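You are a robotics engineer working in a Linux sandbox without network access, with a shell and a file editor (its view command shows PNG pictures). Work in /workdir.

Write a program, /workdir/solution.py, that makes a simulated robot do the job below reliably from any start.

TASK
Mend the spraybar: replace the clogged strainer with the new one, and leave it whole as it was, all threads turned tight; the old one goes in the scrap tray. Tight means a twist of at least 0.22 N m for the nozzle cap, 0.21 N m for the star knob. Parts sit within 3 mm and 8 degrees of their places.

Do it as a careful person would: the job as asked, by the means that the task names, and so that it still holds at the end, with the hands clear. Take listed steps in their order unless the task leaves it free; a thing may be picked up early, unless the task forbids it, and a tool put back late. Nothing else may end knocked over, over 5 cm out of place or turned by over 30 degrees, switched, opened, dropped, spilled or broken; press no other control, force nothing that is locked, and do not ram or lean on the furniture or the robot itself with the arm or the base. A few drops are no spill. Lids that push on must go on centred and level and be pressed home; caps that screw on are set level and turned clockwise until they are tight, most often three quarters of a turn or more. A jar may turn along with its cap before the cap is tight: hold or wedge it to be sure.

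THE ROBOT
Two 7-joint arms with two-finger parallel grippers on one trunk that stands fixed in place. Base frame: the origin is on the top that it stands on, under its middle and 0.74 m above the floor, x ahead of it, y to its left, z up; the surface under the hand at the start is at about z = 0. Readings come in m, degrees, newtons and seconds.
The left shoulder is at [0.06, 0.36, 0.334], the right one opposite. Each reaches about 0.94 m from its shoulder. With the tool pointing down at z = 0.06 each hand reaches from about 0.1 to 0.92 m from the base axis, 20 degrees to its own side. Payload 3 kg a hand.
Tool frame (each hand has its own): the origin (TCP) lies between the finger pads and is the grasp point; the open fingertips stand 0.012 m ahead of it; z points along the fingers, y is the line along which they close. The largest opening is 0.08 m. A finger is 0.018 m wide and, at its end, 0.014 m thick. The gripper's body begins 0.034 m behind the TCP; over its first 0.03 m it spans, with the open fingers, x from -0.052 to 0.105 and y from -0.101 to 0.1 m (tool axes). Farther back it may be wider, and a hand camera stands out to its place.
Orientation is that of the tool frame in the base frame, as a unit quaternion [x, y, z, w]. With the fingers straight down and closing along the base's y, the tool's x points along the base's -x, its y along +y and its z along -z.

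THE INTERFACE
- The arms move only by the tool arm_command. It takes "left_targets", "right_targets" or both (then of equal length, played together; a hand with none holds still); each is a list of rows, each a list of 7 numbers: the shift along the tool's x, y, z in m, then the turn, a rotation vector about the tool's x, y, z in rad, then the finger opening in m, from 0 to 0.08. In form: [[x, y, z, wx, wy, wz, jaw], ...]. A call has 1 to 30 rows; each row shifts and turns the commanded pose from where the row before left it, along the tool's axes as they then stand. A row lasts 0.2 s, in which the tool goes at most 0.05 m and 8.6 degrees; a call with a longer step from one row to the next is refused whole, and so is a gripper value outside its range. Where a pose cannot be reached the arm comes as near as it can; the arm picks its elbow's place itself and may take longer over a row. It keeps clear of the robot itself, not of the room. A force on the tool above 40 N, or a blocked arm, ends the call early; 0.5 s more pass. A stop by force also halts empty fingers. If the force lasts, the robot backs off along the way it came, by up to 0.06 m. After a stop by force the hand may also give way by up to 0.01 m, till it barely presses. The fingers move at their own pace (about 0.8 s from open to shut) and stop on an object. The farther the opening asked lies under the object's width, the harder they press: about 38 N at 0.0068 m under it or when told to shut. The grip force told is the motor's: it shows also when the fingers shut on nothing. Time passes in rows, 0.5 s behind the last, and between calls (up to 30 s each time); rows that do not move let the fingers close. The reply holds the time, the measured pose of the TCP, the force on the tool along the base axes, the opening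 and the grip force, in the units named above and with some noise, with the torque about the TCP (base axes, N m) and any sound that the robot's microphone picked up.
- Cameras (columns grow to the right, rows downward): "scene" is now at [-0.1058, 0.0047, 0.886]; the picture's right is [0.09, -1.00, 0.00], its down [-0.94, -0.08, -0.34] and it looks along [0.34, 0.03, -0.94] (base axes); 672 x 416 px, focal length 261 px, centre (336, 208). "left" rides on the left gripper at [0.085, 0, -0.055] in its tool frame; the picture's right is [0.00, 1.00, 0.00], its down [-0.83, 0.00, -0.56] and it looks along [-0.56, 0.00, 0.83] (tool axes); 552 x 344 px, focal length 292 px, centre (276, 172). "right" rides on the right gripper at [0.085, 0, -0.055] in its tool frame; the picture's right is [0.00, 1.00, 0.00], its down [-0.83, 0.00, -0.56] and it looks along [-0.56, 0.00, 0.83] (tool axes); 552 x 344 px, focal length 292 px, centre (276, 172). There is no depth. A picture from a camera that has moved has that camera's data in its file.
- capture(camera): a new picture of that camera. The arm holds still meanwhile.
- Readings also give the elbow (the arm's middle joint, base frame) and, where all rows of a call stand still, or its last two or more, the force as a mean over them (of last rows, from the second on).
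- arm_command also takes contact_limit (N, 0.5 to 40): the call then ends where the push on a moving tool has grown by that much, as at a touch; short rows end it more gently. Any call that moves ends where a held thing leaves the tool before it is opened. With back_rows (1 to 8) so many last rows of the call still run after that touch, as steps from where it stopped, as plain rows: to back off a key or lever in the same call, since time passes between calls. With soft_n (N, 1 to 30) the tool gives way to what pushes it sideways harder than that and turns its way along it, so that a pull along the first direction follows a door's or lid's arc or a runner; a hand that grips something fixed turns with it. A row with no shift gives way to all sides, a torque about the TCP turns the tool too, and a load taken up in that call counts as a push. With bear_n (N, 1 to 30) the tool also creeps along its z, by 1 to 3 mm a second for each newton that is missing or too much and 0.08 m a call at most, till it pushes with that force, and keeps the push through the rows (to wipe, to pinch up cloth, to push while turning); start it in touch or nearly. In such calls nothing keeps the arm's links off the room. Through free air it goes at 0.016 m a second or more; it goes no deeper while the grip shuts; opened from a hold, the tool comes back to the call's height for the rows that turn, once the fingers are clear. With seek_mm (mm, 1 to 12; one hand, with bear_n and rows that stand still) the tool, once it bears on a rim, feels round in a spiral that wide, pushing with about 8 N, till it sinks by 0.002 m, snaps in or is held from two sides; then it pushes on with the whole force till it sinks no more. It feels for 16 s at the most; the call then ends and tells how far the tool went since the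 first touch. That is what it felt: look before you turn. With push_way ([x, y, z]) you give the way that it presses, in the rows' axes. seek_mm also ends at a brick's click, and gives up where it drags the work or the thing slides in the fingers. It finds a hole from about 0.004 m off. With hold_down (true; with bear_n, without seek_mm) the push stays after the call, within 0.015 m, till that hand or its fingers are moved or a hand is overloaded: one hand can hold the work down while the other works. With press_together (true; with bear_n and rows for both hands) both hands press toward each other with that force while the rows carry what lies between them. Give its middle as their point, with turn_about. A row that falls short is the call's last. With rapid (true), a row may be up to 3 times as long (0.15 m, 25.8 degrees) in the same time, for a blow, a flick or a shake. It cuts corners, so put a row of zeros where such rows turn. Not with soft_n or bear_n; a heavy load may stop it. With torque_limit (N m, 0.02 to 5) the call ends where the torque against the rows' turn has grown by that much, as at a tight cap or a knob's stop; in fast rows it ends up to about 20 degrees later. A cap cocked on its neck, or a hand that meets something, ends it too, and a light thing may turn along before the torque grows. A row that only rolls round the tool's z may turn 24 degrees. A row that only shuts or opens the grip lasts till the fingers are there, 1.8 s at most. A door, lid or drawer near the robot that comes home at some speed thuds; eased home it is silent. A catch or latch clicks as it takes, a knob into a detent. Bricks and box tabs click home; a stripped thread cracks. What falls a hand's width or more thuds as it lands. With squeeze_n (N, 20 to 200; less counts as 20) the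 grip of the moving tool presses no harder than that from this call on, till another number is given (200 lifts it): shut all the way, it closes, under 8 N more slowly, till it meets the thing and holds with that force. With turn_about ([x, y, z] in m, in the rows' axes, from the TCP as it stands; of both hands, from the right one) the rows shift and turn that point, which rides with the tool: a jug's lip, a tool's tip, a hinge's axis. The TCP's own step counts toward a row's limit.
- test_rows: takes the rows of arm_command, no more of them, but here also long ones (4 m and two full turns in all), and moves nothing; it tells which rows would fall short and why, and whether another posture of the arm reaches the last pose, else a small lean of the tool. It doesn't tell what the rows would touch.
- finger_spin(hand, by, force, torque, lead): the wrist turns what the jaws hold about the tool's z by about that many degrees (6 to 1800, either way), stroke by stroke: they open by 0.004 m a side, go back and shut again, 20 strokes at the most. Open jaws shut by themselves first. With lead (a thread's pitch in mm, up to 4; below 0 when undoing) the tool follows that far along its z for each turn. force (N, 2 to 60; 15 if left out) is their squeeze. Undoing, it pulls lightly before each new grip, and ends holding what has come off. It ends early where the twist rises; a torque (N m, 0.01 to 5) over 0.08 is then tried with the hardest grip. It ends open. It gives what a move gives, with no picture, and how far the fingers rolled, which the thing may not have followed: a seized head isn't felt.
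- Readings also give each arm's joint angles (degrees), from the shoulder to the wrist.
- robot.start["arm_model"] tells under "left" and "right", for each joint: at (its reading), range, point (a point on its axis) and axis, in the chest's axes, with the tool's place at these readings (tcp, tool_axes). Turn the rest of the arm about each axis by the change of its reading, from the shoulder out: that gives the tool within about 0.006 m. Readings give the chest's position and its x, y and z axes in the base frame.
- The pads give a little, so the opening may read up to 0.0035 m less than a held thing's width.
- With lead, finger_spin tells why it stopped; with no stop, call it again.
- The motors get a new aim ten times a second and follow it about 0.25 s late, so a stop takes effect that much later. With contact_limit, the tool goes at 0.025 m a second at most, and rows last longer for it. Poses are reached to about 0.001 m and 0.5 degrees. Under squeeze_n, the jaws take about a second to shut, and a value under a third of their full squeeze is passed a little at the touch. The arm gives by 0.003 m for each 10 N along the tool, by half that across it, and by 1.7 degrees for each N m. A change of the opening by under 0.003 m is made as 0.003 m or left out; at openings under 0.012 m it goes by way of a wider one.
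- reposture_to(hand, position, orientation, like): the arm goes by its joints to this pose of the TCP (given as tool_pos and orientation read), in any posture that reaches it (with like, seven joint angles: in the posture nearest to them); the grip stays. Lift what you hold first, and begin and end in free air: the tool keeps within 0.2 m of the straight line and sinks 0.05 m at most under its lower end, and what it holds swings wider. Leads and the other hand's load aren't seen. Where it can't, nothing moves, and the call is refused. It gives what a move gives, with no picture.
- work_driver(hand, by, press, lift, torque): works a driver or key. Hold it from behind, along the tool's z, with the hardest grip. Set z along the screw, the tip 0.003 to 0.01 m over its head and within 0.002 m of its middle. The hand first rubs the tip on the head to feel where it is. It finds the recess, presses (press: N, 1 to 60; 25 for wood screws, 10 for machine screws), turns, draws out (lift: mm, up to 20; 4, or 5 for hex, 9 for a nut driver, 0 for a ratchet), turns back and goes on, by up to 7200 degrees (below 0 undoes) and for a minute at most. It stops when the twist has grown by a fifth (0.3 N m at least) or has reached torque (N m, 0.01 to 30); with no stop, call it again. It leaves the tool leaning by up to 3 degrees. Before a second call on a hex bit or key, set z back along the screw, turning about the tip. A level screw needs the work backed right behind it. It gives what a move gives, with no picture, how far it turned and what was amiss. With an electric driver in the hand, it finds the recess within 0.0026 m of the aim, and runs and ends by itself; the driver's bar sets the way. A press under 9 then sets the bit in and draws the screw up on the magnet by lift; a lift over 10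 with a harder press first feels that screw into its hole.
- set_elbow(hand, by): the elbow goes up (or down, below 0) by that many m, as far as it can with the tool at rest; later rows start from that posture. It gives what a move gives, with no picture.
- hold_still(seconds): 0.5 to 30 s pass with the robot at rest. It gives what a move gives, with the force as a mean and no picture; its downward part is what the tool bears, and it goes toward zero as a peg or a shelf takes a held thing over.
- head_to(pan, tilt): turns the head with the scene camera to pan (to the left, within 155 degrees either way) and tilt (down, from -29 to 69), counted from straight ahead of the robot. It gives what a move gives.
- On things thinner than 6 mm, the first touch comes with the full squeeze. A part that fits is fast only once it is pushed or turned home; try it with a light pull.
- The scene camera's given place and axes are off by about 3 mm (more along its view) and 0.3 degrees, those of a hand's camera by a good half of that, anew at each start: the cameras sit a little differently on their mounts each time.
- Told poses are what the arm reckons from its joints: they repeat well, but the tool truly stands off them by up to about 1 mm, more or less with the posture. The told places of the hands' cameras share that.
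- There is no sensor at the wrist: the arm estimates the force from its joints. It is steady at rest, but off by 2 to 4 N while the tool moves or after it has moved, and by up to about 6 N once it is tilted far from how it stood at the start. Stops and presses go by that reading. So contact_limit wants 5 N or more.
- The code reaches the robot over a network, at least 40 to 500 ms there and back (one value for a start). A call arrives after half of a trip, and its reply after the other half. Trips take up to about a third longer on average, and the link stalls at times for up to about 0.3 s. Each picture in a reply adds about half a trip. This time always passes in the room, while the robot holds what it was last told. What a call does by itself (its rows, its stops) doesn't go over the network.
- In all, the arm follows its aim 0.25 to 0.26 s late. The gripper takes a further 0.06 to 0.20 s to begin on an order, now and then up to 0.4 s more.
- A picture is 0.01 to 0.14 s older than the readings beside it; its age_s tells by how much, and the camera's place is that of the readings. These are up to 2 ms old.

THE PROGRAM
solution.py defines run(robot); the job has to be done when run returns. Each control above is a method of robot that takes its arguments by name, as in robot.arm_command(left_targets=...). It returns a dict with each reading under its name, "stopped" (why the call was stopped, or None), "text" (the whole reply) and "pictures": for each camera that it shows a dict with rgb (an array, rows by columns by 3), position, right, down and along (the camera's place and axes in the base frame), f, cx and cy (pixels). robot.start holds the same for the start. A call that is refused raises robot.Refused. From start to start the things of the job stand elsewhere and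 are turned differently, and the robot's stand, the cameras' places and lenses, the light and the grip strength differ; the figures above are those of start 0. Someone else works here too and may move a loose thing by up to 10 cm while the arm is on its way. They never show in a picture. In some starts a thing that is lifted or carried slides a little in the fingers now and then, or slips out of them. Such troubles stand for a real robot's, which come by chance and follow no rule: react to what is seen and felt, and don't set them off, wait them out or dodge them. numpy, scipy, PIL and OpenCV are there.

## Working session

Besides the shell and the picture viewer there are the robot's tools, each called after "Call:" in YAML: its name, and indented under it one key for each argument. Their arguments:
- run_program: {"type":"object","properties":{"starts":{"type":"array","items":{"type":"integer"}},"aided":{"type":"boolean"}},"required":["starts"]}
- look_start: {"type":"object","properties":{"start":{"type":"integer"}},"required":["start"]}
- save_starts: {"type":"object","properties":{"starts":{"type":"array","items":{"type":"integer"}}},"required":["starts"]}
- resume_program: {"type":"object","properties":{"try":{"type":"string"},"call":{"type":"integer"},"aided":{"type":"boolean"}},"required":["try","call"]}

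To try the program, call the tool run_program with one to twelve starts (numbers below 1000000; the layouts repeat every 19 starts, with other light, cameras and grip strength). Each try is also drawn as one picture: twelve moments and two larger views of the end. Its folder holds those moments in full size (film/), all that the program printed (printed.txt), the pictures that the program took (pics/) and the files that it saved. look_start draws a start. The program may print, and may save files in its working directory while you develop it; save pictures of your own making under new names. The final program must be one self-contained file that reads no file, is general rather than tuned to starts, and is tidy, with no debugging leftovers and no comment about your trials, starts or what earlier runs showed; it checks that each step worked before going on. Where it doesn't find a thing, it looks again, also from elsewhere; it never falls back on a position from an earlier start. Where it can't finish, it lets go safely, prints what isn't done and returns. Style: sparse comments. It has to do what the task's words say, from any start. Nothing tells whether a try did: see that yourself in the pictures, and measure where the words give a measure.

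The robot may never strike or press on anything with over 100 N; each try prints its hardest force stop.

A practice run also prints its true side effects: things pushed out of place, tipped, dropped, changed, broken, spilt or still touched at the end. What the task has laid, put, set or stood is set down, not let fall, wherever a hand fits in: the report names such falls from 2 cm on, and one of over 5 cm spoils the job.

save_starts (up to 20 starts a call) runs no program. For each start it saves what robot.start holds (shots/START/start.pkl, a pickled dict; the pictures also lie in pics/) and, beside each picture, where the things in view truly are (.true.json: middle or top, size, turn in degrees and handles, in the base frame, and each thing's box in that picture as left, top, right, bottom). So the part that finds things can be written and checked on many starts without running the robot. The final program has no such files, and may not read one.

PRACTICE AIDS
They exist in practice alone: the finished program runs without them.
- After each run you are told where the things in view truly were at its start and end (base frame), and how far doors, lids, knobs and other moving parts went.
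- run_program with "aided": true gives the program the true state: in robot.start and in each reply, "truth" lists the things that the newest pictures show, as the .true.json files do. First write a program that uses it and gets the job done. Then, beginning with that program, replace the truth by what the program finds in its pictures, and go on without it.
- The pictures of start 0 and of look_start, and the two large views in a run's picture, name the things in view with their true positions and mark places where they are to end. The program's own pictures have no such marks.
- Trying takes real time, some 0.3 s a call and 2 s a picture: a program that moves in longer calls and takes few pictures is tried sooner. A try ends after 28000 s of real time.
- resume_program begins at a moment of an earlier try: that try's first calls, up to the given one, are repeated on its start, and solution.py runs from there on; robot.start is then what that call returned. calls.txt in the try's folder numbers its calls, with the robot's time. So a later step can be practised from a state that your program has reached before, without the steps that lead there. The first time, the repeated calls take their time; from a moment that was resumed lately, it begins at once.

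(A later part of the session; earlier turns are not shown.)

```bash
cd /workdir; ls runs | tail -15; ls dev; wc -l dev/*.py; for s in 19 30 36 37; do echo == $s; grep -nE "^F |F \[|drags|DRAG|Stopped" runs/056_start$s/log.txt | head -30; done
```

```text
055_start1
055_start11
055_start14
055_start16
055_start17
055_start18
055_start2
056_start19
056_start20
056_start21
056_start24
056_start30
056_start35
056_start36
056_start37
arm.py
build.sh
fake.py
find.py
grip.py
job.py
kin.py
layouts.py
lib.py
log.py
mont.py
ortho.py
ov.py
parts.py
room.py
view.py
x_drop.py
x_guard.py
x_res.py
   153 dev/arm.py
    86 dev/fake.py
   276 dev/find.py
   107 dev/grip.py
   824 dev/job.py
   130 dev/kin.py
    12 dev/layouts.py
  1868 dev/lib.py
   119 dev/log.py
    11 dev/mont.py
    17 dev/ortho.py
    16 dev/ov.py
   137 dev/parts.py
   159 dev/room.py
    82 dev/view.py
    10 dev/x_drop.py
     7 dev/x_guard.py
     2 dev/x_res.py
  4016 total
== 19
42:[186  643]      F [-1.2, -0.5, 1.6] [0.05, 0.13, -0.05] r [ 0.275 -0.086  0.031] yaw 92 tilt -0 roll 12 -> [0.277, -0.0853, 0.0416] 
55:[219  728]      F [2.5, -0.2, -3.2] [0.03, 0.53, 0.17] r [ 0.288 -0.1    0.034] yaw 91 tilt -0 roll 12 -> [0.2897, -0.0994, 0.0418] 
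== 30
152:[633 1480]      F [2.3, -0.9, -2.6] [0.18, 0.16, -0.06] l [ 0.329 -0.132  0.03 ] yaw -87 tilt -0 roll -12 -> [0.3328, -0.1335, 0.039] 
160:[651 1521]      F [0.7, 0.6, -0.9] [0.2, -0.05, -0.06] l [ 0.329 -0.167  0.051] yaw -87 tilt 0 roll 0 -> [0.3301, -0.1696, 0.0405] 
218:[859 2007] PRINT Stopped: the guard was not found. Not done: on; off; on; off0; on
== 36
58:[228  842] drags [([-0.06, 0.0], np.float64(18.1)), ([-0.06, -0.02], np.float64(18.1)), ([-0.04, -0.04], np.float64(18.5))]
64:[243  878] DRAG new strainer True
126:[393 1111] drags [([0.0, -0.15], np.float64(2.5)), ([-0.0, -0.1], np.float64(2.5)), ([0.01, -0.2], np.float64(2.6))]
128:[397 1131]      F [-2.6, 0.4, -0.8] [0.02, -0.28, -0.11] r [ 0.45  -0.166  0.03 ] yaw 9 tilt -12 roll -0 -> [0.4491, -0.1663, 0.0273] 
133:[411 1163] DRAG guard True
220:[725 1925] PRINT Stopped: the guard was not found. Not done: on; off; on; off0; on
== 37
69:[293 1066] PRINT Stopped: the guard was not found. Not done: on; off; on; off0; on; off; on; off0; on
```

```bash
cd /workdir; cat dev/job.py
```

```text
BENCH = lattice(np.arange(6, 66), np.arange(-72, 73), [0]).reshape(60, -1, 3) * 0.01
SURVEY = {'right': (((0.47, -0.38), 10), ((0.30, -0.03), 25)), 'left': (((0.45, 0.45), 12), ((0.29, 0.22), 27))}
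MEETING = np.array([0.42, 0.0, 0.41])
NUDGES = np.vstack([circle(length, 0.0, 16) for length in (0.06, 0.03)])
SLIDES = lattice(np.linspace(-0.3, 0.3, 13), (0.0, -0.02, 0.02, -0.05, 0.05, -0.09, 0.09), [0.0])
SLIDES = SLIDES[np.linalg.norm(SLIDES, axis=1) > 0.01]
TWIST = 0.4


class Lost(Trouble):
    """The part is not in the hand, or not where it was thought to be."""


def looking_at(point, away, R):
    """Where the TCP is when the hand's camera has the point in the middle of its picture."""
    return point - R @ (CAMERA_AT + away * CAMERA_ALONG)


def tightness(gap, least):
    return np.where(gap < least, np.inf, 3 * np.maximum(0, 1 - gap / 0.02) ** 2)


class Job:
    def __init__(self, robot):
        self.arms = [Arm(robot, 'right'), Arm(robot, 'left')]
        self.room = Room(self.arms)
        self.arm = self.held = self.hold = self.bar = self.bar_axes = None
        self.bare, self.decoys = np.zeros(BENCH.shape[:2], bool), []
        self.knobs = [Part('right knob', KNOB), Part('left knob', KNOB)]
        self.guard, self.cap, self.tip = Part('guard', GUARD), Part('cap', CAP), Part('tip', TIP)
        self.old, self.new = Part('clogged strainer', CLOGGED), Part('new strainer', STRAINER)
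        self.tray, self.block = Part('tray', TRAY), Part('block', BLOCK)
        self.room.parts = [*self.knobs, self.guard, self.cap, self.tip, self.old, self.new, self.tray, self.block]

    # Moving about

    def use(self, arm):
        if arm is not self.arm:
            if self.arm:
                self.home()
                self.arm.posture(PARKED_JOINTS)
            self.arm = arm
            arm.posture(READY_JOINTS)
        elif arm.twisted and self.held is not self.guard:
            self.home()

    def home(self):
        if not self.go(*self.arm.ready):
            self.arm.move(np.maximum(self.arm.p, [-1, -1, 0.3]), contact_limit=15)
            self.feel_hold()
        self.arm.posture(READY_JOINTS)
        self.feel_hold()

    def way(self, p, R, lift=0.0):
        """Poses that lead to `lift` above (p, R), from where the arm can go on down; or None."""
        arm = self.arm
        points = [HAND, fingers(arm.opening if self.held else arm.jaw)]
        if self.held:
            points.append(self.hold.foot + self.held.skin @ self.hold.axes.T)
        ways = self.room.ways(arm, p + lift * UP, R, np.vstack(points), self.room.prisms(arm, [self.held]),
                              0.018 if self.held else 0.04)
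        return next((poses for poses in islice(ways, 3) if arm.can_follow(poses + [(p, R)])), None)

    def go(self, p, R, lift=0.0, jaw=None):
        """Travels to `lift` above the pose; tells whether it got there."""
        arm = self.arm
        if jaw is not None and not self.held:
            arm.jaw = min(0.08, float(jaw))
        for _ in range(2):
            poses = self.way(p, R, lift)
            if poses is None:
                return False
            arrived = arm.follow(poses)
            self.feel_hold()
            if arrived:
                return True
            arm.move(np.maximum(arm.p, [-1, -1, 0.2]), contact_limit=15)
            if arm.knocks > 3:
                raise Trouble(f'the {arm.name} hand keeps running into something')
            arm.posture(arm.chain.inverse(arm.p, arm.R)[0][0])
        return False

    def go_best(self, p, R, costs, lift=0.0, jaws=0.08):
        """Travels to the cheapest of the poses that an arm gets to; gives its index, or None."""
        for arm in sorted(costs, key=lambda arm: costs[arm].min(initial=np.inf)):
            cost = costs[arm].copy()
            for _ in range(min(14, np.isfinite(cost).sum())):
                k = cost.argmin()
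                self.use(arm)
                if self.go(p[k], R[k], lift, np.broadcast_to(jaws, len(p))[k]):
                    return k
                cost += 0.7 * (swing(R, R[k]) < 12)
                cost[k] = np.inf
        return None

    def rate(self, arm, p, R, points, without=(), least=0.003):
        """A cost for each pose, infinite where the hand doesn't fit or reach."""
        cost = tightness(clearance(p, R, points, self.room.prisms(arm, without)), least)
        cost[p[:, 2] + (R[:, 2] @ HAND.T).min(1) < 0.004] = np.inf
        for at in (p, np.maximum(p, [-1, -1, 0.15])):
            fits = np.isfinite(cost)
            if fits.any():
                cost[fits] += self.room.strain(arm, at[fits], R[fits]) / 2
        return cost + 0.6 * (arm is not self.arm)

    # Looking

    def survey(self):
        for arm in self.arms:
            hub, z = arm.chain.shoulder, np.clip(arm.p[2], 0.30, 0.35)
            out = unit((arm.p - hub) * [1, 1, 0])
            drawn_in = np.r_[(arm.p - 0.03 * out)[:2], z], np.r_[(hub + 0.37 * out)[:2], 0.34]
            arm.follow([(p, arm.R) for p in drawn_in], jaw=0.08)
        self.arms[1].posture(PARKED_JOINTS)
        views = []
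        for shift in ((0, 0), (-0.03, 0.1), (-0.03, -0.1)):
            for arm in self.arms:
                if self.arm:
                    self.arm.posture(PARKED_JOINTS)
                self.arm = arm
                arm.posture(READY_JOINTS)
                for place, tilt in SURVEY[arm.name]:
                    arm.move(looking_at(np.r_[np.add(place, shift), 0], 0.54, facing(0, tilt)), facing(0, tilt))
                    views.append(arm.look())
                arm.posture(READY_JOINTS)
            count, middle, yaw = max(map(find_bar, views), key=lambda found: found[0])
            if count > 3.3:
                break
        else:
            raise Trouble('the spraybar was not found')
        self.set_bar(middle, about_z(yaw))
        for knob, x in zip(self.knobs, STUDS):
            knob.assign(middle + x * self.bar_axes[:, 0], self.bar_axes)
        match, *pose = find_leaflet(views, middle - 0.2 * self.bar_axes[:, 1], self.bar_axes, (11, 16, 9), [])
        if match > 20:
            self.room.add_leaflet(*pose)
        for part in (self.tray, self.block, self.new):
            self.spot(part, views)
        for view in views:
            pixels = view.project(BENCH)
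            self.bare |= view.inside(pixels) & (pixels[..., 1] < 245) & (view.lookup(view.saturation, pixels) < 0.15)

    def set_bar(self, middle, axes):
        self.bar, self.bar_axes = middle, axes
        self.room.add_bar(middle, axes)
        self.guard.assign(middle, axes)

    def lookalikes(self, part):
        """Solids that may show patches of the part's colour."""
        alike = part.kind.colour in ('gold', 'brown')
        prisms = self.room.prisms(without=[part, self.held] if alike else [*self.room.parts, 'bar', 'necks', 'nozzles'])
        ends = [Prism(self.bar + side * (BENCH_HALF + 2) * self.bar_axes[:, 0], 0.04, self.bar_axes, (2, 4))
                for side in (-1, 1)]
        return [prism for prism in prisms if not prism.bottom] + ends + self.decoys

    def spot(self, part, views, within=np.inf):
        """Notes where the part rests, if one of the pictures shows it."""
        if part.kind is GUARD:
            match, foot, axes = find_guard(views[0], GUARD_EDGES[part.overturned], part.foot, part.axes, 0.012)
            found = match > 0.53
        else:
            supports = [] if part.kind.length else [
                other.prism()._replace(top=TRAY_FLOOR) if other is self.tray else other.prism()
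                for other in (self.guard, self.tray, self.block) if other.foot is not None]
            fits = [find_resting(view, part, within, self.lookalikes(part), supports) for view in views]
            misfit, foot, axes = min(fits, key=lambda fit: fit[0])
            found = misfit < 1.2
            if found and min(axes[2, 2], part.axes[2, 2]) > 0.95 and not part.kind.length:
                axes = about_z(heading(part.axes[:, 0]))
        if found:
            part.foot, part.axes, part.mounted = foot, axes, False
        return found

    def spot_on_seat(self, part, view):
        """Notes how high the part sits on its seat, if the picture shows it there."""
        kind = part.kind
        above = kind.thread or 0.006
        match, foot, _ = refine(view, part, part.seat + above / 2 * UP, self.bar_axes, self.bar_axes,
                                [0.002, 0.002, above / 2 + 0.005, 0])
        found = match > 0.45 and (kind is GUARD or coloured(view, part, foot, self.bar_axes))
        if found:
            part.foot, part.mounted = np.r_[part.seat[:2], foot[2]], True
            if part.axes[2, 2] < 0.99 or kind is GUARD:
                part.axes = self.bar_axes
        return found

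    def spot_guard(self, view, point):
        """Notes how the guard lies, if the picture shows it round the point and pictures from other sides agree."""
        guard = self.guard
        flat = about_z(heading(guard.axes[:, 0]))
        match, foot, axes = find_guard(view, GUARD_EDGES[False], point * [1, 1, 0], flat, 0.2)
        if match < 0.2:
            return False
        yaw = self.arm.yaw
        views = [view, *filter(None, (self.view_of(foot, 0.32, yaw + side * YAWS[4:12], (0, 15)) for side in (1, -1)))]
        fits = {overturned: gauge_guard(views, overturned, foot, axes) for overturned in GUARD_EDGES}
        overturned = fits[True][0] > fits[False][0]
        match, foot, axes = fits[overturned]
        if match < 0.78:
            return False
        # One that lies much aslant is taken with a nearly level hand, which rights it.
        roll = heading(axes[2, :0:-1])
        guard.axes, guard.mounted, guard.overturned = axes @ about_x(np.clip(roll, -12, 12) - roll), False, overturned
        guard.foot = foot + (axes - guard.axes)[:, 2] * GUARD.height / 2
        if foot[2] + guard.rise(axes) < 0.008:
            guard.flatten()
        if self.room.leaflet:
            match, *pose = find_leaflet(views, *self.room.leaflet, (6, 6, 6), [guard.prism(), *self.room.things['bar']])
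            if match > 30:
                self.room.add_leaflet(*pose)
        return True

    def view_of(self, point, away, yaws=YAWS, tilts=(0, 15, 30)):
        """A picture of the point from the handiest direction, or None if there is none."""
        turns = lattice(yaws, tilts)
        R = facing(turns[:, 0], turns[:, 1])
        p = looking_at(point, away, R)
        sight = point + np.linspace(0.035 / away, 1, 40)[:, None, None] * (p + R @ CAMERA_AT - point)
        hidden = distance(sight, self.room.prisms(without=self.room.loose())).min(0) < 0.008
        base = np.where(p[:, 2] > 0.36, np.inf, 2.0 * hidden + 0.5 * (p[:, 2] > 0.3))
        costs = {arm: base + self.rate(arm, p, R, np.vstack([HAND, fingers(0.08)]), least=0.012)
                 + (swing(R, arm.R) / 350 if arm is self.arm else 0.9)
                 for arm in ([self.arm] if self.held else self.arms)}
        return None if self.go_best(p, R, costs) is None else self.arm.look()

    def search(self, part):
        """Looks for a part, from close by its last place first and then farther afield."""
        last = self.bar + 0.2 * self.bar_axes[:, 0] if part.foot is None else part.foot * [1, 1, 0]
        looks = [(last, 0.3, YAWS)] + [(last, 0.33, YAWS[k:k + 4]) for k in range(0, 24, 4)]
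        looks += [(self.bar + self.bar_axes @ [x, y, 0], 0.45, YAWS) for y in (0.08, -0.12) for x in (0.3, 0.0, -0.3)]
        by_seat = part.seat is not None and apart(last, part.seat) < 0.03
        for count, (point, away, yaws) in enumerate(looks):
            if by_seat and count in (0, 3):
                view = self.view_of(part.seat + part.kind.height * UP, 0.17, YAWS[12:] if count else YAWS)
                if view and self.spot_on_seat(part, view):
                    return
            view = self.view_of(point, away, yaws)
            within = 0.15 if count < 3 and part.foot is not None else np.inf
            if view and (self.spot_guard(view, point) if part is self.guard else self.spot(part, [view], within)):
                for thing in (self.tray, self.block):
                    self.spot(thing, [view], 0.15)
                return
        raise Trouble(f'the {part.name} was not found')

    def calibrate(self, knob):
        """Finds how the hand's camera sits from pictures of a knob from several sides."""
        arm, top, working = self.arm, knob.foot + KNOB.height * UP, self.arm.told[1]
        views, pixels = [], []
        for offsets in ([0], [-105, -85, -65], [105, 85, 65], [0]):
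            R = about_z(offsets) @ working
            p = np.tile(top + (0.024 if views else 0.06) * UP, (len(R), 1))
            cost = self.rate(arm, p, R, HAND, least=0.01) + np.arange(len(R))
            if self.go_best(p, R, {arm: cost}) is not None:
                view = arm.look()
                foot, misfit = find_level(view, knob, top - KNOB.height * UP, 0.02)
                if misfit < 2.0:
                    top = foot + KNOB.height * UP
                    views.append(view)
                    pixels.append(view.project(top))
        if len(views) < 3:
            return

        def misses(x):
            for view in views:
                view.remount(x[:6])
            seen = [view.project([x[6], x[7], top[2]]) - pixel for view, pixel in zip(views, pixels)]
            return np.r_[np.concatenate(seen) / 0.7, x[:3] / 0.002, x[3:6] / 0.003]
        x = least_squares(misses, np.r_[np.zeros(6), top[:2]], x_scale=0.001, loss='soft_l1').x
        arm.mount = x[:6]
        knob.assign(x[6:], knob.axes)

    # Taking hold

    def placings(self, arm, part, hold, places, yaws):
        """Poses of the tool, with costs, that put a part so held down at the places; each way of resting in turn."""
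        ways = list(rests(part, hold, places[0, 2])) or [(np.inf, facing(0), places[0, 2] + part.kind.grip)]
        cost, lean, z = (np.repeat(column, len(places), 0) for column in zip(*ways))
        R = about_z(np.tile(yaws, len(ways))) @ lean
        p = (np.tile(places, (len(ways), 1)) - R @ hold.foot) * [1, 1, 0] + np.outer(z, UP)
        if part.kind is GUARD and places[0, 2] > 0:
            cost += 4.0 * (R @ hold.axes[:, 0] @ self.bar_axes[:, 0] < 0)
        return p, R, cost + self.rate(arm, p, R, HAND, [part])

    def goals(self, part, goal):
        """Places, and yaws of the tool there."""
        if goal == 'tray':
            options = lattice([-0.025, 0, 0.025], [-0.015, 0, 0.015], YAWS[::2])
            return self.tray.foot + (options * [1, 1, 0]) @ self.tray.axes.T + TRAY_FLOOR * UP, options[:, 2]
        yaws = heading(self.bar_axes[:, 0]) + (np.array([0.0, 180.0]) if part.kind is GUARD else YAWS)
        return np.tile(part.seat + part.kind.thread * UP, (len(yaws), 1)), yaws

    def onward(self, arm, part, p, R, cost, goal):
        """Adds to the costs of the best grips what it takes to reach the goal with them; the others get infinite."""
        total, known = np.full(len(cost), np.inf), {}
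< truncated lines 297-515 >
...Setting down

    def lower(self, part, place, yaw):
        """Lowers the held part onto the place beneath it; tells how far above that it has stopped."""
        arm = self.arm
        self.look_at_hold()
        p, R, _ = self.placings(arm, part, self.hold, place[None], [yaw])
        p, R = min(zip(p, R), key=lambda pose: swing(pose[1], arm.R))
        arm.settle(np.r_[p[:2], max(arm.told[0][2], p[2] + 0.005)], R)
        if arm.move(p + 0.004 * UP, step=0.0025, contact_limit=8):
            arm.move(p - 0.006 * UP, step=0.0012, contact_limit=8)
        self.feel_hold()
        return arm.p[2] - p[2]

    def let_go(self):
        arm, part = self.arm, self.held
        part.foot, part.axes = self.held_pose()
        self.held, arm.told = None, (arm.p, arm.R)
        arm.move(arm.p, jaw=arm.opening + 0.013)

    def set_down(self, part, place, yaw):
        """Tells whether the place was free and bore the part."""
        if not -0.005 < self.lower(part, place, yaw) < 0.012:
            self.arm.shift(0.02 * UP, step=0.008)
            return False
        self.let_go()
        self.arm.withdraw()
        if part is self.guard:
            part.flatten()
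        if not self.spot(part, [self.arm.look()], 0.1):
            self.search(part)
        return True

    def free_places(self, part, wanted, relay):
        """Places for the held part on bare bench, well apart from the rest, with yaws of the tool and costs."""
        places = BENCH[::2, ::2].reshape(-1, 3)
        places = places[np.abs(apart(places, self.arm.chain.shoulder) - 0.5) < 0.27]
        turns = wrap(YAWS[::2])
        yaws = self.arm.yaw + turns
        shape = part.skin[::2] if part.kind is GUARD else circle(part.kind.radius + 0.005, 0.0, 8)
        points = places[:, None, None] + shape @ about_z(yaws).transpose(0, 2, 1)
        cells = np.rint((points - BENCH[0, 0])[..., :2] / 0.01).astype(int).clip(0, np.array(self.bare.shape) - 1)
        room = distance(points, self.room.prisms(without=[part]), 0.07).min(2)
        inland = np.abs((places - self.bar) @ self.bar_axes[:, 0]) < BENCH_HALF - 0.2
        good = self.bare[cells[..., 0], cells[..., 1]].all(2) & (room > 0.02) & inland[:, None]
        for other in self.room.loose(but=part):
            prism, margin = (other.lane(), 0.09) if other in (self.new, wanted) else (other.prism(), 0.04)
            good &= distance(points, [prism]).min(2) > margin
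        cost = 6 * apart(places, self.arm.p if relay or part.seat is None else part.seat)[:, None] + 14 * (0.07 - room)
        cost = np.where(good, cost + np.abs(turns) / (60 if part.kind is GUARD else 600), np.inf)
        best = np.argsort(cost.min(1))[:good.any(1).sum()]
        best = np.r_[best[:150], best[150::6]]
        places, yaws, cost = np.repeat(places[best], len(yaws), 0), np.tile(yaws, len(best)), cost[best]
        if relay and len(best):
            regrips = [self.rate(arm, places + part.kind.grip * UP, facing(yaws), HAND, [part], 0.006)
                       + 0.5 * (arm is not part.finder) for arm in self.arms]
            cost += np.min(regrips, 0).reshape(cost.shape).min(1, keepdims=True)
        return places, yaws, cost.ravel()

    def park(self, part, wanted=None, relay=None):
        """Puts the held part on the bench, away from the wanted one; on a relay, where a better grip can be had."""
        places, yaws, cost = self.free_places(part, wanted, relay)
        if len(places):
            p, R, strain = self.placings(self.arm, part, self.hold, places, yaws)
            at = np.arange(len(p)) % len(places)
            cost, options = cost[at] + strain, []
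            for _ in range(40):
                k = cost.argmin()
                if np.isinf(cost[k]) or len(options) == 6:
                    break
                poses = self.way(p[k], R[k], 0.016)
                if poses:
                    after = self.prospect(part, p[k], R[k], relay) if relay else 0.0
                    options.append((cost[k] + after + 20 * max(point[2] for point, _ in poses), k))
                cost[(apart(places, places[at[k]])[at] < 0.07) & ((swing(R, R[k]) < 70) | bool(poses))] = np.inf
            for _, k in sorted(options):
                if self.go(p[k], R[k], 0.016) and self.set_down(part, places[at[k]], yaws[at[k]]):
                    return
        raise Trouble(f'no room for the {part.name}')

    def in_tray(self, part):
        floor = self.tray.prism()
        return distance(part.middle * [1, 1, 0], [floor._replace(half=np.subtract(floor.half, 0.005))]) == 0

    def discard(self, part):
        """Sets the held part down in the tray; tells whether it has."""
        for _ in range(3):
            places, yaws = self.goals(part, 'tray')
            p, R, cost = self.placings(self.arm, part, self.hold, places, yaws)
            k = self.go_best(p, R, {self.arm: cost + 15 * np.resize(apart(places, self.tray.foot), len(p))}, 0.06)
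            if k is None:
                return False
            expected = self.tray.foot
            if not self.spot(self.tray, [self.arm.look()], 0.15):
                self.search(self.tray)
            elif apart(self.tray.foot, expected) < 0.01:
                self.arm.move(p[k] + 0.016 * UP, step=0.015)
                self.feel_hold()
                return self.set_down(part, places[k % len(places)], yaws[k % len(places)])
        return False

    def seat(self, part):
        """Lowers the held part into its place, feeling for the way in if it catches; tells whether it is in."""
        arm, kind = self.arm, part.kind
        places, yaws = self.goals(part, 'seat')
        p, R, cost = self.placings(arm, part, self.hold, places, yaws)
        lift = kind.entry - kind.thread + 0.014
        cost = cost + 0.3 * np.abs(R[:, :, 0] @ self.bar_axes[:, 0]) + swing(R, arm.R) / 1000
        k = self.go_best(p, R, {arm: cost}, lift)
        if k is None:
            return False

        def caught():
            self.look_at_hold()
            return self.held_pose()[0][2] > places[k, 2] + kind.short
        if self.lower(part, places[k], yaws[k]) > kind.short and caught():
            arm.follow([arm.told], rest=2, bear_n=8, seek_mm=4, push_way=(arm.told[1].T @ -UP).tolist())
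            arm.told = arm.p, arm.R
            self.feel_hold()
            if caught() and kind is not KNOB:
                arm.shift(lift * UP, step=0.008)
                return False
        part.mounted = True
        return True

    def bring(self, part, goal, wanted=None):
        """Takes a part to its goal: 'seat', 'tray', or None for a free place on the bench."""
        for _ in range(14):
            try:
                direct = self.take(part, goal, wanted)
                if goal is None:
                    return self.park(part, wanted)
                if direct and part.overturned:
                    self.turn_over(part)
                if not (direct and not part.overturned and (self.seat(part) if goal == 'seat' else self.discard(part))):
                    part.failed_arms += [self.arm] * direct
                    self.park(part, relay=goal)
            except Lost as trouble:
                print(trouble)
                self.arm.move(np.maximum(self.arm.p + 0.03 * UP, [-1, -1, 0.1]), jaw=0.08, step=0.02)
                self.search(part)
                if goal is None and part.foot[2] < (0 if part is self.guard else part.rise(part.axes)) + 0.002:
                    return None
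                if part is self.cap and goal and not part.mounted and not self.is_home(self.tip):
                    self.fit(self.tip)
                if goal == 'tray':
                    continue
            if part.mounted if goal == 'seat' else goal == 'tray' and self.in_tray(part):
                return None
        raise Trouble(f'could not bring the {part.name} to its place')

    # Threads

    def upright_over(self, part, lift):
        """Brings the handiest arm over the part's seat, fingers down, turned so that the wrist has room to roll."""
        R = facing(heading(self.bar_axes[:, 0]) + YAWS)
        p = np.tile(part.foot + part.kind.grip * UP, (len(R), 1))
        costs = {}
        for arm in self.arms:
            cost = self.rate(arm, p, R, HAND, [part])
            costs[arm] = cost + sum(np.roll(cost.clip(0, 5), k) for k in range(-3, 4)) / 3
            costs[arm] -= 2.0 * (arm is part.finder or (part.kind is KNOB and arm.mount is None))
        if self.go_best(p, R, costs, lift) is None:
            raise Trouble(f'the {part.name} is out of reach')

    def straddle(self, part):
        """Puts the open fingers round a threaded part on the bar, on its axis."""
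        kind = part.kind
        self.upright_over(part, 0.06 if kind is KNOB else 0.03)
        arm, R = self.arm, self.arm.told[1]
        if part.finder is None:
            part.finder = arm
            if arm.mount is None and kind is KNOB:
                self.calibrate(part)
            else:
                for lift in (0.06, 0.026) if kind is KNOB else (0.03,):
                    self.go(part.seat + kind.grip * UP, R, lift)
                    place, misfit = find_level(arm.look(), part, part.seat, 0.02 if kind is KNOB else 0.008)
                    if misfit < 2:
                        part.assign(place, part.axes)
        self.go(part.foot + kind.grip * UP, R, 0.026, kind.width + 0.016)
        arm.settle(part.foot + kind.grip * UP, R)

    def screw(self, part, way, until, **options):
        """Turns a part up (-1) or down (1) its thread, the hand on its axis; tells whether it came to the end."""
        arm, kind = self.arm, part.kind
        gone = 0.0
        while gone < 2.2 * kind.thread:
            reply = arm.spin(by=way * 1080, lead=way * kind.pitch, **options)
            if until in reply['text']:
                return True
            gone += max(abs(reply['fingers rolled']), 180) / 360 * kind.pitch / 1000
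            height = min(gone, kind.thread) if way < 0 else max(kind.thread - gone, 0.002)
            arm.settle(part.seat + (kind.grip + height) * UP, facing(arm.yaw))
        return False

    def unscrew(self, part):
        self.straddle(part)
        arm = self.arm
        if not self.screw(part, -1, 'come off', force=30, torque=1.0):
            raise Trouble(f'the {part.name} does not come off')
        self.grasped(part, clamped(part, arm.p - part.kind.grip * UP, part.axes, arm.p, arm.R))

    def tighten(self, part):
        """Tells whether the twist rose to the torque."""
        if self.hold.lean > 3 or abs(self.hold.foot[2] - part.kind.grip) > 0.004:
            self.let_go()
            part.foot = np.r_[part.seat[:2], part.foot[2]]
            self.arm.withdraw()
        if not self.held:
            self.straddle(part)
        self.held = None
        return self.screw(part, 1, 'torque asked', force=25, torque=TWIST)

    # The job

    def find_clogged(self):
        for x in (0.0, 0.08, -0.08):
            view = self.view_of(self.bar + self.bar_axes @ [x, 0, 0.05], 0.3)
            if view:
                tag = (view.on_level(np.argwhere(view.mask('orange'))[:, ::-1], 0.048) - self.bar) @ self.bar_axes
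                along = tag[(np.abs(tag[:, 1]) < 0.035), 0]
                votes = (np.abs(along[:, None] - NOZZLES) < 0.04).sum(0)
                if votes.max() > 40 and votes.max() > 0.7 * votes.sum():
                    if self.new.foot is None:
                        self.spot(self.new, [view])
                    return NOZZLES[votes.argmax()]
        raise Trouble('the tag on the clogged nozzle was not found')

    def remove_guard(self):
        right, left = (knob.seat * [1, 1, 0] for knob in self.knobs)
        self.set_bar((left + right) / 2, about_z(heading(left - right)))
        self.bring(self.guard, None)
        self.guard.finder = self.arm

    def remove_cap(self):
        x = self.find_clogged()
        self.room.add_bar(self.bar, self.bar_axes, opened=x)
        for part in (self.cap, self.tip, self.old):
            part.assign(self.bar + x * self.bar_axes[:, 0], self.bar_axes)
        self.bring(self.cap, None)
        for part in (self.tip, self.old, self.new):
            part.assign(self.cap.seat, self.bar_axes, mounted=part is not self.new)
            part.finder = self.cap.finder

    def discard_old(self):
        if self.tray.foot is None:
            self.search(self.tray)
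        try:
            self.bring(self.old, 'tray')
        except Trouble:
            if self.held or not self.in_tray(self.old):
                raise

    def is_home(self, part):
        """Looks, twice if need be, whether the part is all the way down on its seat."""
        for view in (self.arm.look, partial(self.view_of, part.seat + part.kind.height * UP, 0.16, tilts=(0,))):
            view = view()
            if view and self.spot_on_seat(part, view) and part.foot[2] < part.seat[2] + 0.003:
                part.foot = part.seat
                return True
        self.search(part)
        return part.mounted and part.foot[2] < part.seat[2] + 0.003

    def fit(self, part):
        """Puts a part back on the bar and makes sure that it is home, and tight if it has a thread."""
        for _ in range(4):
            self.bring(part, 'seat')
            tight = self.tighten(part) if part.kind.thread else True
            if self.held:
                self.let_go()
            self.arm.move(np.maximum(self.arm.told[0], [-1, -1, part.seat[2] + part.kind.grip + HOVER]), step=0.012)
            if self.is_home(part) and tight:
                return
        raise Trouble(f'the {part.name} does not go home')

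    def steps(self):
        return [('find the spraybar', self.survey),
                *((f'take off the {knob.name}', partial(self.bring, knob, None)) for knob in self.knobs),
                ('take off the guard', self.remove_guard),
                ('take off the cap', self.remove_cap),
                ('take out the tip', partial(self.bring, self.tip, None)),
                ('put the clogged strainer in the tray', self.discard_old),
                *((f'fit the {part.name}', partial(self.fit, part))
                  for part in (self.new, self.tip, self.cap, self.guard, *self.knobs[::-1]))]

    def stand_down(self):
        """Puts down whatever is in the hand and moves clear."""
        with suppress(Trouble):
            if self.held:
                self.park(self.held)
        if self.held:
            self.arm.move(self.arm.p * [1, 1, 0], step=0.004, contact_limit=8)
            self.let_go()
            self.arm.withdraw()
        if self.arm:
            self.home()


def run(robot):
    job = Job(robot)
    steps = job.steps()
    try:
        while steps:
            steps[0][1]()
            steps.pop(0)
    except Exception as trouble:
        print(f'Stopped: {trouble}. Not done:', '; '.join(name for name, _ in steps))
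    with suppress(Trouble, robot.Refused):
        job.stand_down()
```

```bash
cd /workdir; sed -n 295,520p dev/job.py
```

```text
        """Adds to the costs of the best grips what it takes to reach the goal with them; the others get infinite."""
        total, known = np.full(len(cost), np.inf), {}
        for k in np.argsort(cost)[:np.isfinite(cost).sum()]:
            hold = clamped(part, part.foot, part.axes, p[k], R[k])
            key = tuple(hold.axes[:, 0 if part.kind is GUARD else 2].round(2))
            if key not in known and cost[k] < total.min() + 1:
                if goal is None:
                    known[key] = min((rest[0] for rest in rests(part, hold, 0.0)), default=np.inf)
                elif goal == 'tray' or hold.lean < part.kind.slant:
                    known[key] = self.placings(arm, part, hold, *self.goals(part, goal))[2].min()
            total[k] = cost[k] + known.get(key, np.inf)
        return total + 1.5 * (goal == 'seat' and arm is not part.finder) + part.failed_arms.count(arm)

    def fitting_grips(self, part, tight, failed=()):
        """Poses and openings of the grips that the fingers have room for, and their costs for each arm."""
        p, R, jaw, cost = grips(part, tight)
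        cost = cost + sum(2.0 * (swing(R, bad) < 10) for bad in failed)
        prisms, least = self.room.prisms(without=[part]), 0.001 if tight else 0.004
        if not part.mounted:
            cost += tightness(clearance(p, R, fingers(jaw), prisms), least)
        fits = np.flatnonzero(np.isfinite(cost))
        if len(fits) > 600:
            fits = fits[np.argsort(cost[fits] + tightness(clearance(p[fits], R[fits], HAND, prisms), least))[:1500]]
        p, R, jaw, cost = p[fits], R[fits], jaw[fits], cost[fits]
        return p, R, jaw, {arm: cost + self.rate(arm, p, R, HAND, [part], least) for arm in self.arms if len(fits)}

    def hover(self, part, goal, failed):
        """Goes over the part; gives a grip's pose and opening, whether it is tight and whether it suits the goal."""
        for tight in (False, True):
            p, R, jaw, costs = self.fitting_grips(part, tight, failed)
            for aim in dict.fromkeys([None if tight and goal == 'seat' else goal, None]):
                options = {arm: self.onward(arm, part, p, R, cost, aim) for arm, cost in costs.items()}
                k = self.go_best(p, R, options, HOVER, jaw + 0.018 * (not tight))
                if k is not None:
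                    return p[k], R[k], jaw[k], tight, aim == goal
        return None

    def prospect(self, part, p, R, goal):
        """What it would cost to take the held part up again for its goal, once it is put down from that pose."""
        part.foot, part.axes = p + R @ self.hold.foot, R @ self.hold.axes
        p, R, _, costs = self.fitting_grips(part, False)
        return min([60.0] + [self.onward(arm, part, p, R, cost, aim).min() + 6 * (aim is None)
                             for arm, cost in costs.items() for aim in (goal, None)])

    def take(self, part, goal, wanted):
        """Grips a part and lifts it clear; tells whether this grip will do for the goal."""
        if part.mounted and part.kind.thread:
            self.unscrew(part)
            return goal is None
        failed, searched = [], False
        for _ in range(14):
            if part.foot is None:
                self.search(part)
            grip = self.hover(part, goal, failed)
            if grip is None:
                if searched or part.mounted:
                    self.make_room(part, wanted)
                else:
                    self.search(part)
                searched = True
                continue
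            (p, R, jaw, tight, direct), arm, foot, axes = grip, self.arm, part.foot, part.axes
            seen = part.mounted or self.spot(part, [arm.look()], 0.15)
            if not (seen or searched):
                self.search(part)
                searched = True
            elif np.linalg.norm(part.foot - foot) < 0.004 and swing(part.axes, axes) < 9:
                change = about_z(heading((part.axes @ axes.T)[:, 0]))
                if self.grip(part, part.foot + change @ (p - foot), change @ R, jaw):
                    if tight or not part.standing:
                        self.look_at_hold((0.003, 0.0015, 0.005, 12))
                    return direct
                failed.append(R)
                searched = False
                if not seen and len(failed) > 1:
                    self.decoys.append(part.prism())
                if part.mounted or not seen:
                    self.search(part)
        raise Trouble(f'could not grip the {part.name}')

    def grip(self, part, p, R, jaw):
        """Goes down and shuts the fingers; tells whether they hold the part."""
        arm = self.arm
        arm.move(p + HOVER / 2 * arm.back, R, jaw=jaw)
        if arm.move(p, step=0.004, contact_limit=12):
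            arm.settle(p, R)
            arm.move(p, jaw=0.0, squeeze_n=40 if part.kind is GUARD else 25)
            if arm.opening > 0.75 * (part.kind.width if part.standing else min(part.kind.width, part.kind.height)):
                self.grasped(part, clamped(part, part.foot, part.axes, arm.p, arm.R))
                return True
            arm.move(p, jaw=jaw)
        arm.withdraw()
        return False

    def make_room(self, part, wanted):
        """Moves a part that has been put down close by out of the way, or else the part itself."""
        others = [other for other in self.room.loose(but=part) if other not in (self.old, self.tray, self.block)]
        gaps = [distance((other.foot + other.skin @ other.axes.T) * [1, 1, 0], [part.lane()]).min() for other in others]
        if not wanted and min(gaps, default=1) < 0.032:
            with suppress(Trouble):
                return self.bring(others[np.argmin(gaps)], None, wanted=part)
        if self.held or part.mounted or not self.drag(part):
            raise Trouble(f'no hand fits at the {part.name}')

    def ways_out(self, part):
        """(Cost, move) for the moves that best bring the part into the open, where it can be gripped."""
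        long = part.kind is GUARD
        moves = SLIDES @ about_z(heading(part.axes[:, 0])).T if long else NUDGES
        shape = part.skin * [1, 0.7, 1] + 0.007 * UP if long else part.skin
        swept = part.foot + shape @ part.axes.T + np.linspace(0.1, 1, 10)[:, None, None, None] * moves[:, None]
        gaps = distance(swept, self.room.prisms(without=[part]))
        rolling = np.linalg.norm(np.cross(moves, part.axes[:, 2]), axis=1) * (not part.standing)
        cost = 50 * ((gaps == 0).mean((0, 2)) + rolling - gaps[-1].min(1) - gaps[-1].mean(1))
        if long:
            cost += 6 * (gaps == 0).any(2).sum(0) + 25 * np.linalg.norm(moves, axis=1)
        foot, options = part.foot, []
        for k in np.argsort(cost)[:50 if long else 14]:
            part.foot = foot + moves[k]
            grip = min([40.0 if long else 8.0] + [cost.min() for cost in self.fitting_grips(part, long)[-1].values()])
            options.append((cost[k] + grip / 2, moves[k]))
        part.foot = foot
        options = sorted(options, key=lambda option: option[0])[:14]
        return options + [(cost + 15, 0.04 * unit(move)) for cost, move in options[:3]]

    def drags(self, part):
        """Moves that bring the part into the open, the best first, each with the tool's poses, openings and costs."""
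        p, R, jaw, cost = touches(part)
        points = np.concatenate([np.tile(HAND, (len(p), 1, 1)), fingers(jaw)], 1)
        start = {arm: cost + self.rate(arm, p, R, points, [part], 0.002) for arm in self.arms}
        plans = []
        for base, move in self.ways_out(part):
            # A standing part topples unless the fingertip bears on it all along the way of the move.
            toppling = 40 * np.abs(R[:, :, 2] @ unit(move)) * (part.standing and not part.kind.length)
            costs = {arm: cost + toppling + base for arm, cost in start.items()}
            shares = np.linspace(1, 0, max(4, int(np.linalg.norm(move) / 0.025)), endpoint=False)
            for arm, cost in costs.items():
                for share in shares:
                    at = np.flatnonzero(np.isfinite(cost))
                    cost[at] += self.rate(arm, p[at] + share * move, R[at], points[at], [part], 0.002) / len(shares)
            plans.append((move, p, R, jaw, costs))
        return sorted(plans, key=lambda plan: min(cost.min() for cost in plan[-1].values()))

    def drag(self, part):
        """Draws a part into the open with a fingertip on its top; tells whether a hand got there."""
        for move, p, R, jaw, costs in self.drags(part):
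            k = self.go_best(p, R, costs, 0.015, jaw)
            if k is not None:
                arm, p = self.arm, p[k] - 0.001 * unit(move)
                arm.move(p + 0.001 * UP, step=0.002, contact_limit=8)
                pressing = dict(bear_n=8, push_way=(R[k].T @ -UP).tolist())
                arm.follow([arm.told], rest=4, **pressing)
                arm.told = arm.p, R[k]
                arm.shift(move, step=max(0.004, np.linalg.norm(move) / 29), contact_limit=20, **pressing)
                part.foot, arm.told = part.foot + (arm.p - p) * [1, 1, 0], (arm.p, R[k])
                arm.withdraw()
                self.search(part)
                return True
        return False

    def grasped(self, part, hold):
        self.held, self.hold = part, hold
        height = self.held_pose()[0][2]
        rise = part.kind.seat + part.kind.entry - height if height > 0.04 else 0.006
        part.mounted = False
        self.arm.shift((max(rise, 0.006) + 0.008) * UP, step=0.008)
        self.feel_hold()

    def held_pose(self):
        return self.arm.p + self.arm.R @ self.hold.foot, self.arm.R @ self.hold.axes

    def feel_hold(self):
        arm, part = self.arm, self.held
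        if part and ('left the tool' in arm.reply['text'] or arm.opening < min(part.kind.width, part.kind.height) / 2):
            part.foot, part.axes = self.held_pose()
            part.flatten()
            self.held = None
            raise Lost(f'the {part.name} slipped out')

    def look_at_hold(self, leeway=(0.0015, 0.0015, 0.012, 6)):
        """Notes how the held part has slid and swung in the fingers."""
        arm, part = self.arm, self.held
        across = unit(np.cross(UP, arm.R[:, 1]))
        frame = np.array([across, arm.R[:, 1], np.cross(across, arm.R[:, 1])]).T
        before = self.held_pose()
        leeway = np.multiply(leeway, [1, 1, 1, 0.5 if part.kind is GUARD else 1])
        match, foot, axes = refine(arm.look(), part, *before, frame, leeway)
        if match > 0.45:
            if swing(axes, before[1]) < (1 if part.kind is GUARD else 4):
                foot, axes = foot + (axes - before[1])[:, 2] * part.kind.height / 2, before[1]
            self.hold = clamped(part, foot, axes, arm.p, arm.R)

    def turn_over(self, part):
        """Passes the held guard to the other hand, which takes it from its far side."""
        giver = self.arm
        taker = self.arms[giver is self.arms[0]]
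        self.home()
        taker.posture(READY_JOINTS)
        R = {arm: about_x(-90 * arm.chain.side) @ facing(0) for arm in self.arms}
        arrived = giver.move(MEETING, R[giver], step=0.02)
        self.feel_hold()
        self.look_at_hold()
        foot, axes = self.held_pose()
        foot, axes = foot + GUARD.height * axes[:, 2], axes @ about_x(180)
        p = foot + GUARD.grip * axes[:, 2] + (giver.p[0] - foot[0] - 0.028) * axes[:, 0] / axes[0, 0]
        if (arrived and taker.move(p + 0.05 * axes[:, 2], R[taker], step=0.02, jaw=0.075)
                and taker.move(p, step=0.004, contact_limit=10)):
            taker.settle(p, R[taker])
            taker.move(p, jaw=0.0, squeeze_n=40)
            if abs(taker.opening - GUARD.width) < 0.004:
                giver.move(giver.told[0], jaw=0.075)
                giver, taker = taker, giver
                self.arm, self.hold, part.overturned = giver, clamped(part, foot, axes, giver.p, giver.R), False
        taker.move(taker.told[0], jaw=0.075)
        taker.shift(-0.06 * taker.R[:, 2], step=0.01)
        for arm in (taker, giver):
            arm.move(*arm.ready, step=0.02)
        taker.posture(PARKED_JOINTS)
        self.feel_hold()
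        giver.posture(READY_JOINTS)

    # Setting down

    def lower(self, part, place, yaw):
        """Lowers the held part onto the place beneath it; tells how far above that it has stopped."""
        arm = self.arm
        self.look_at_hold()
```

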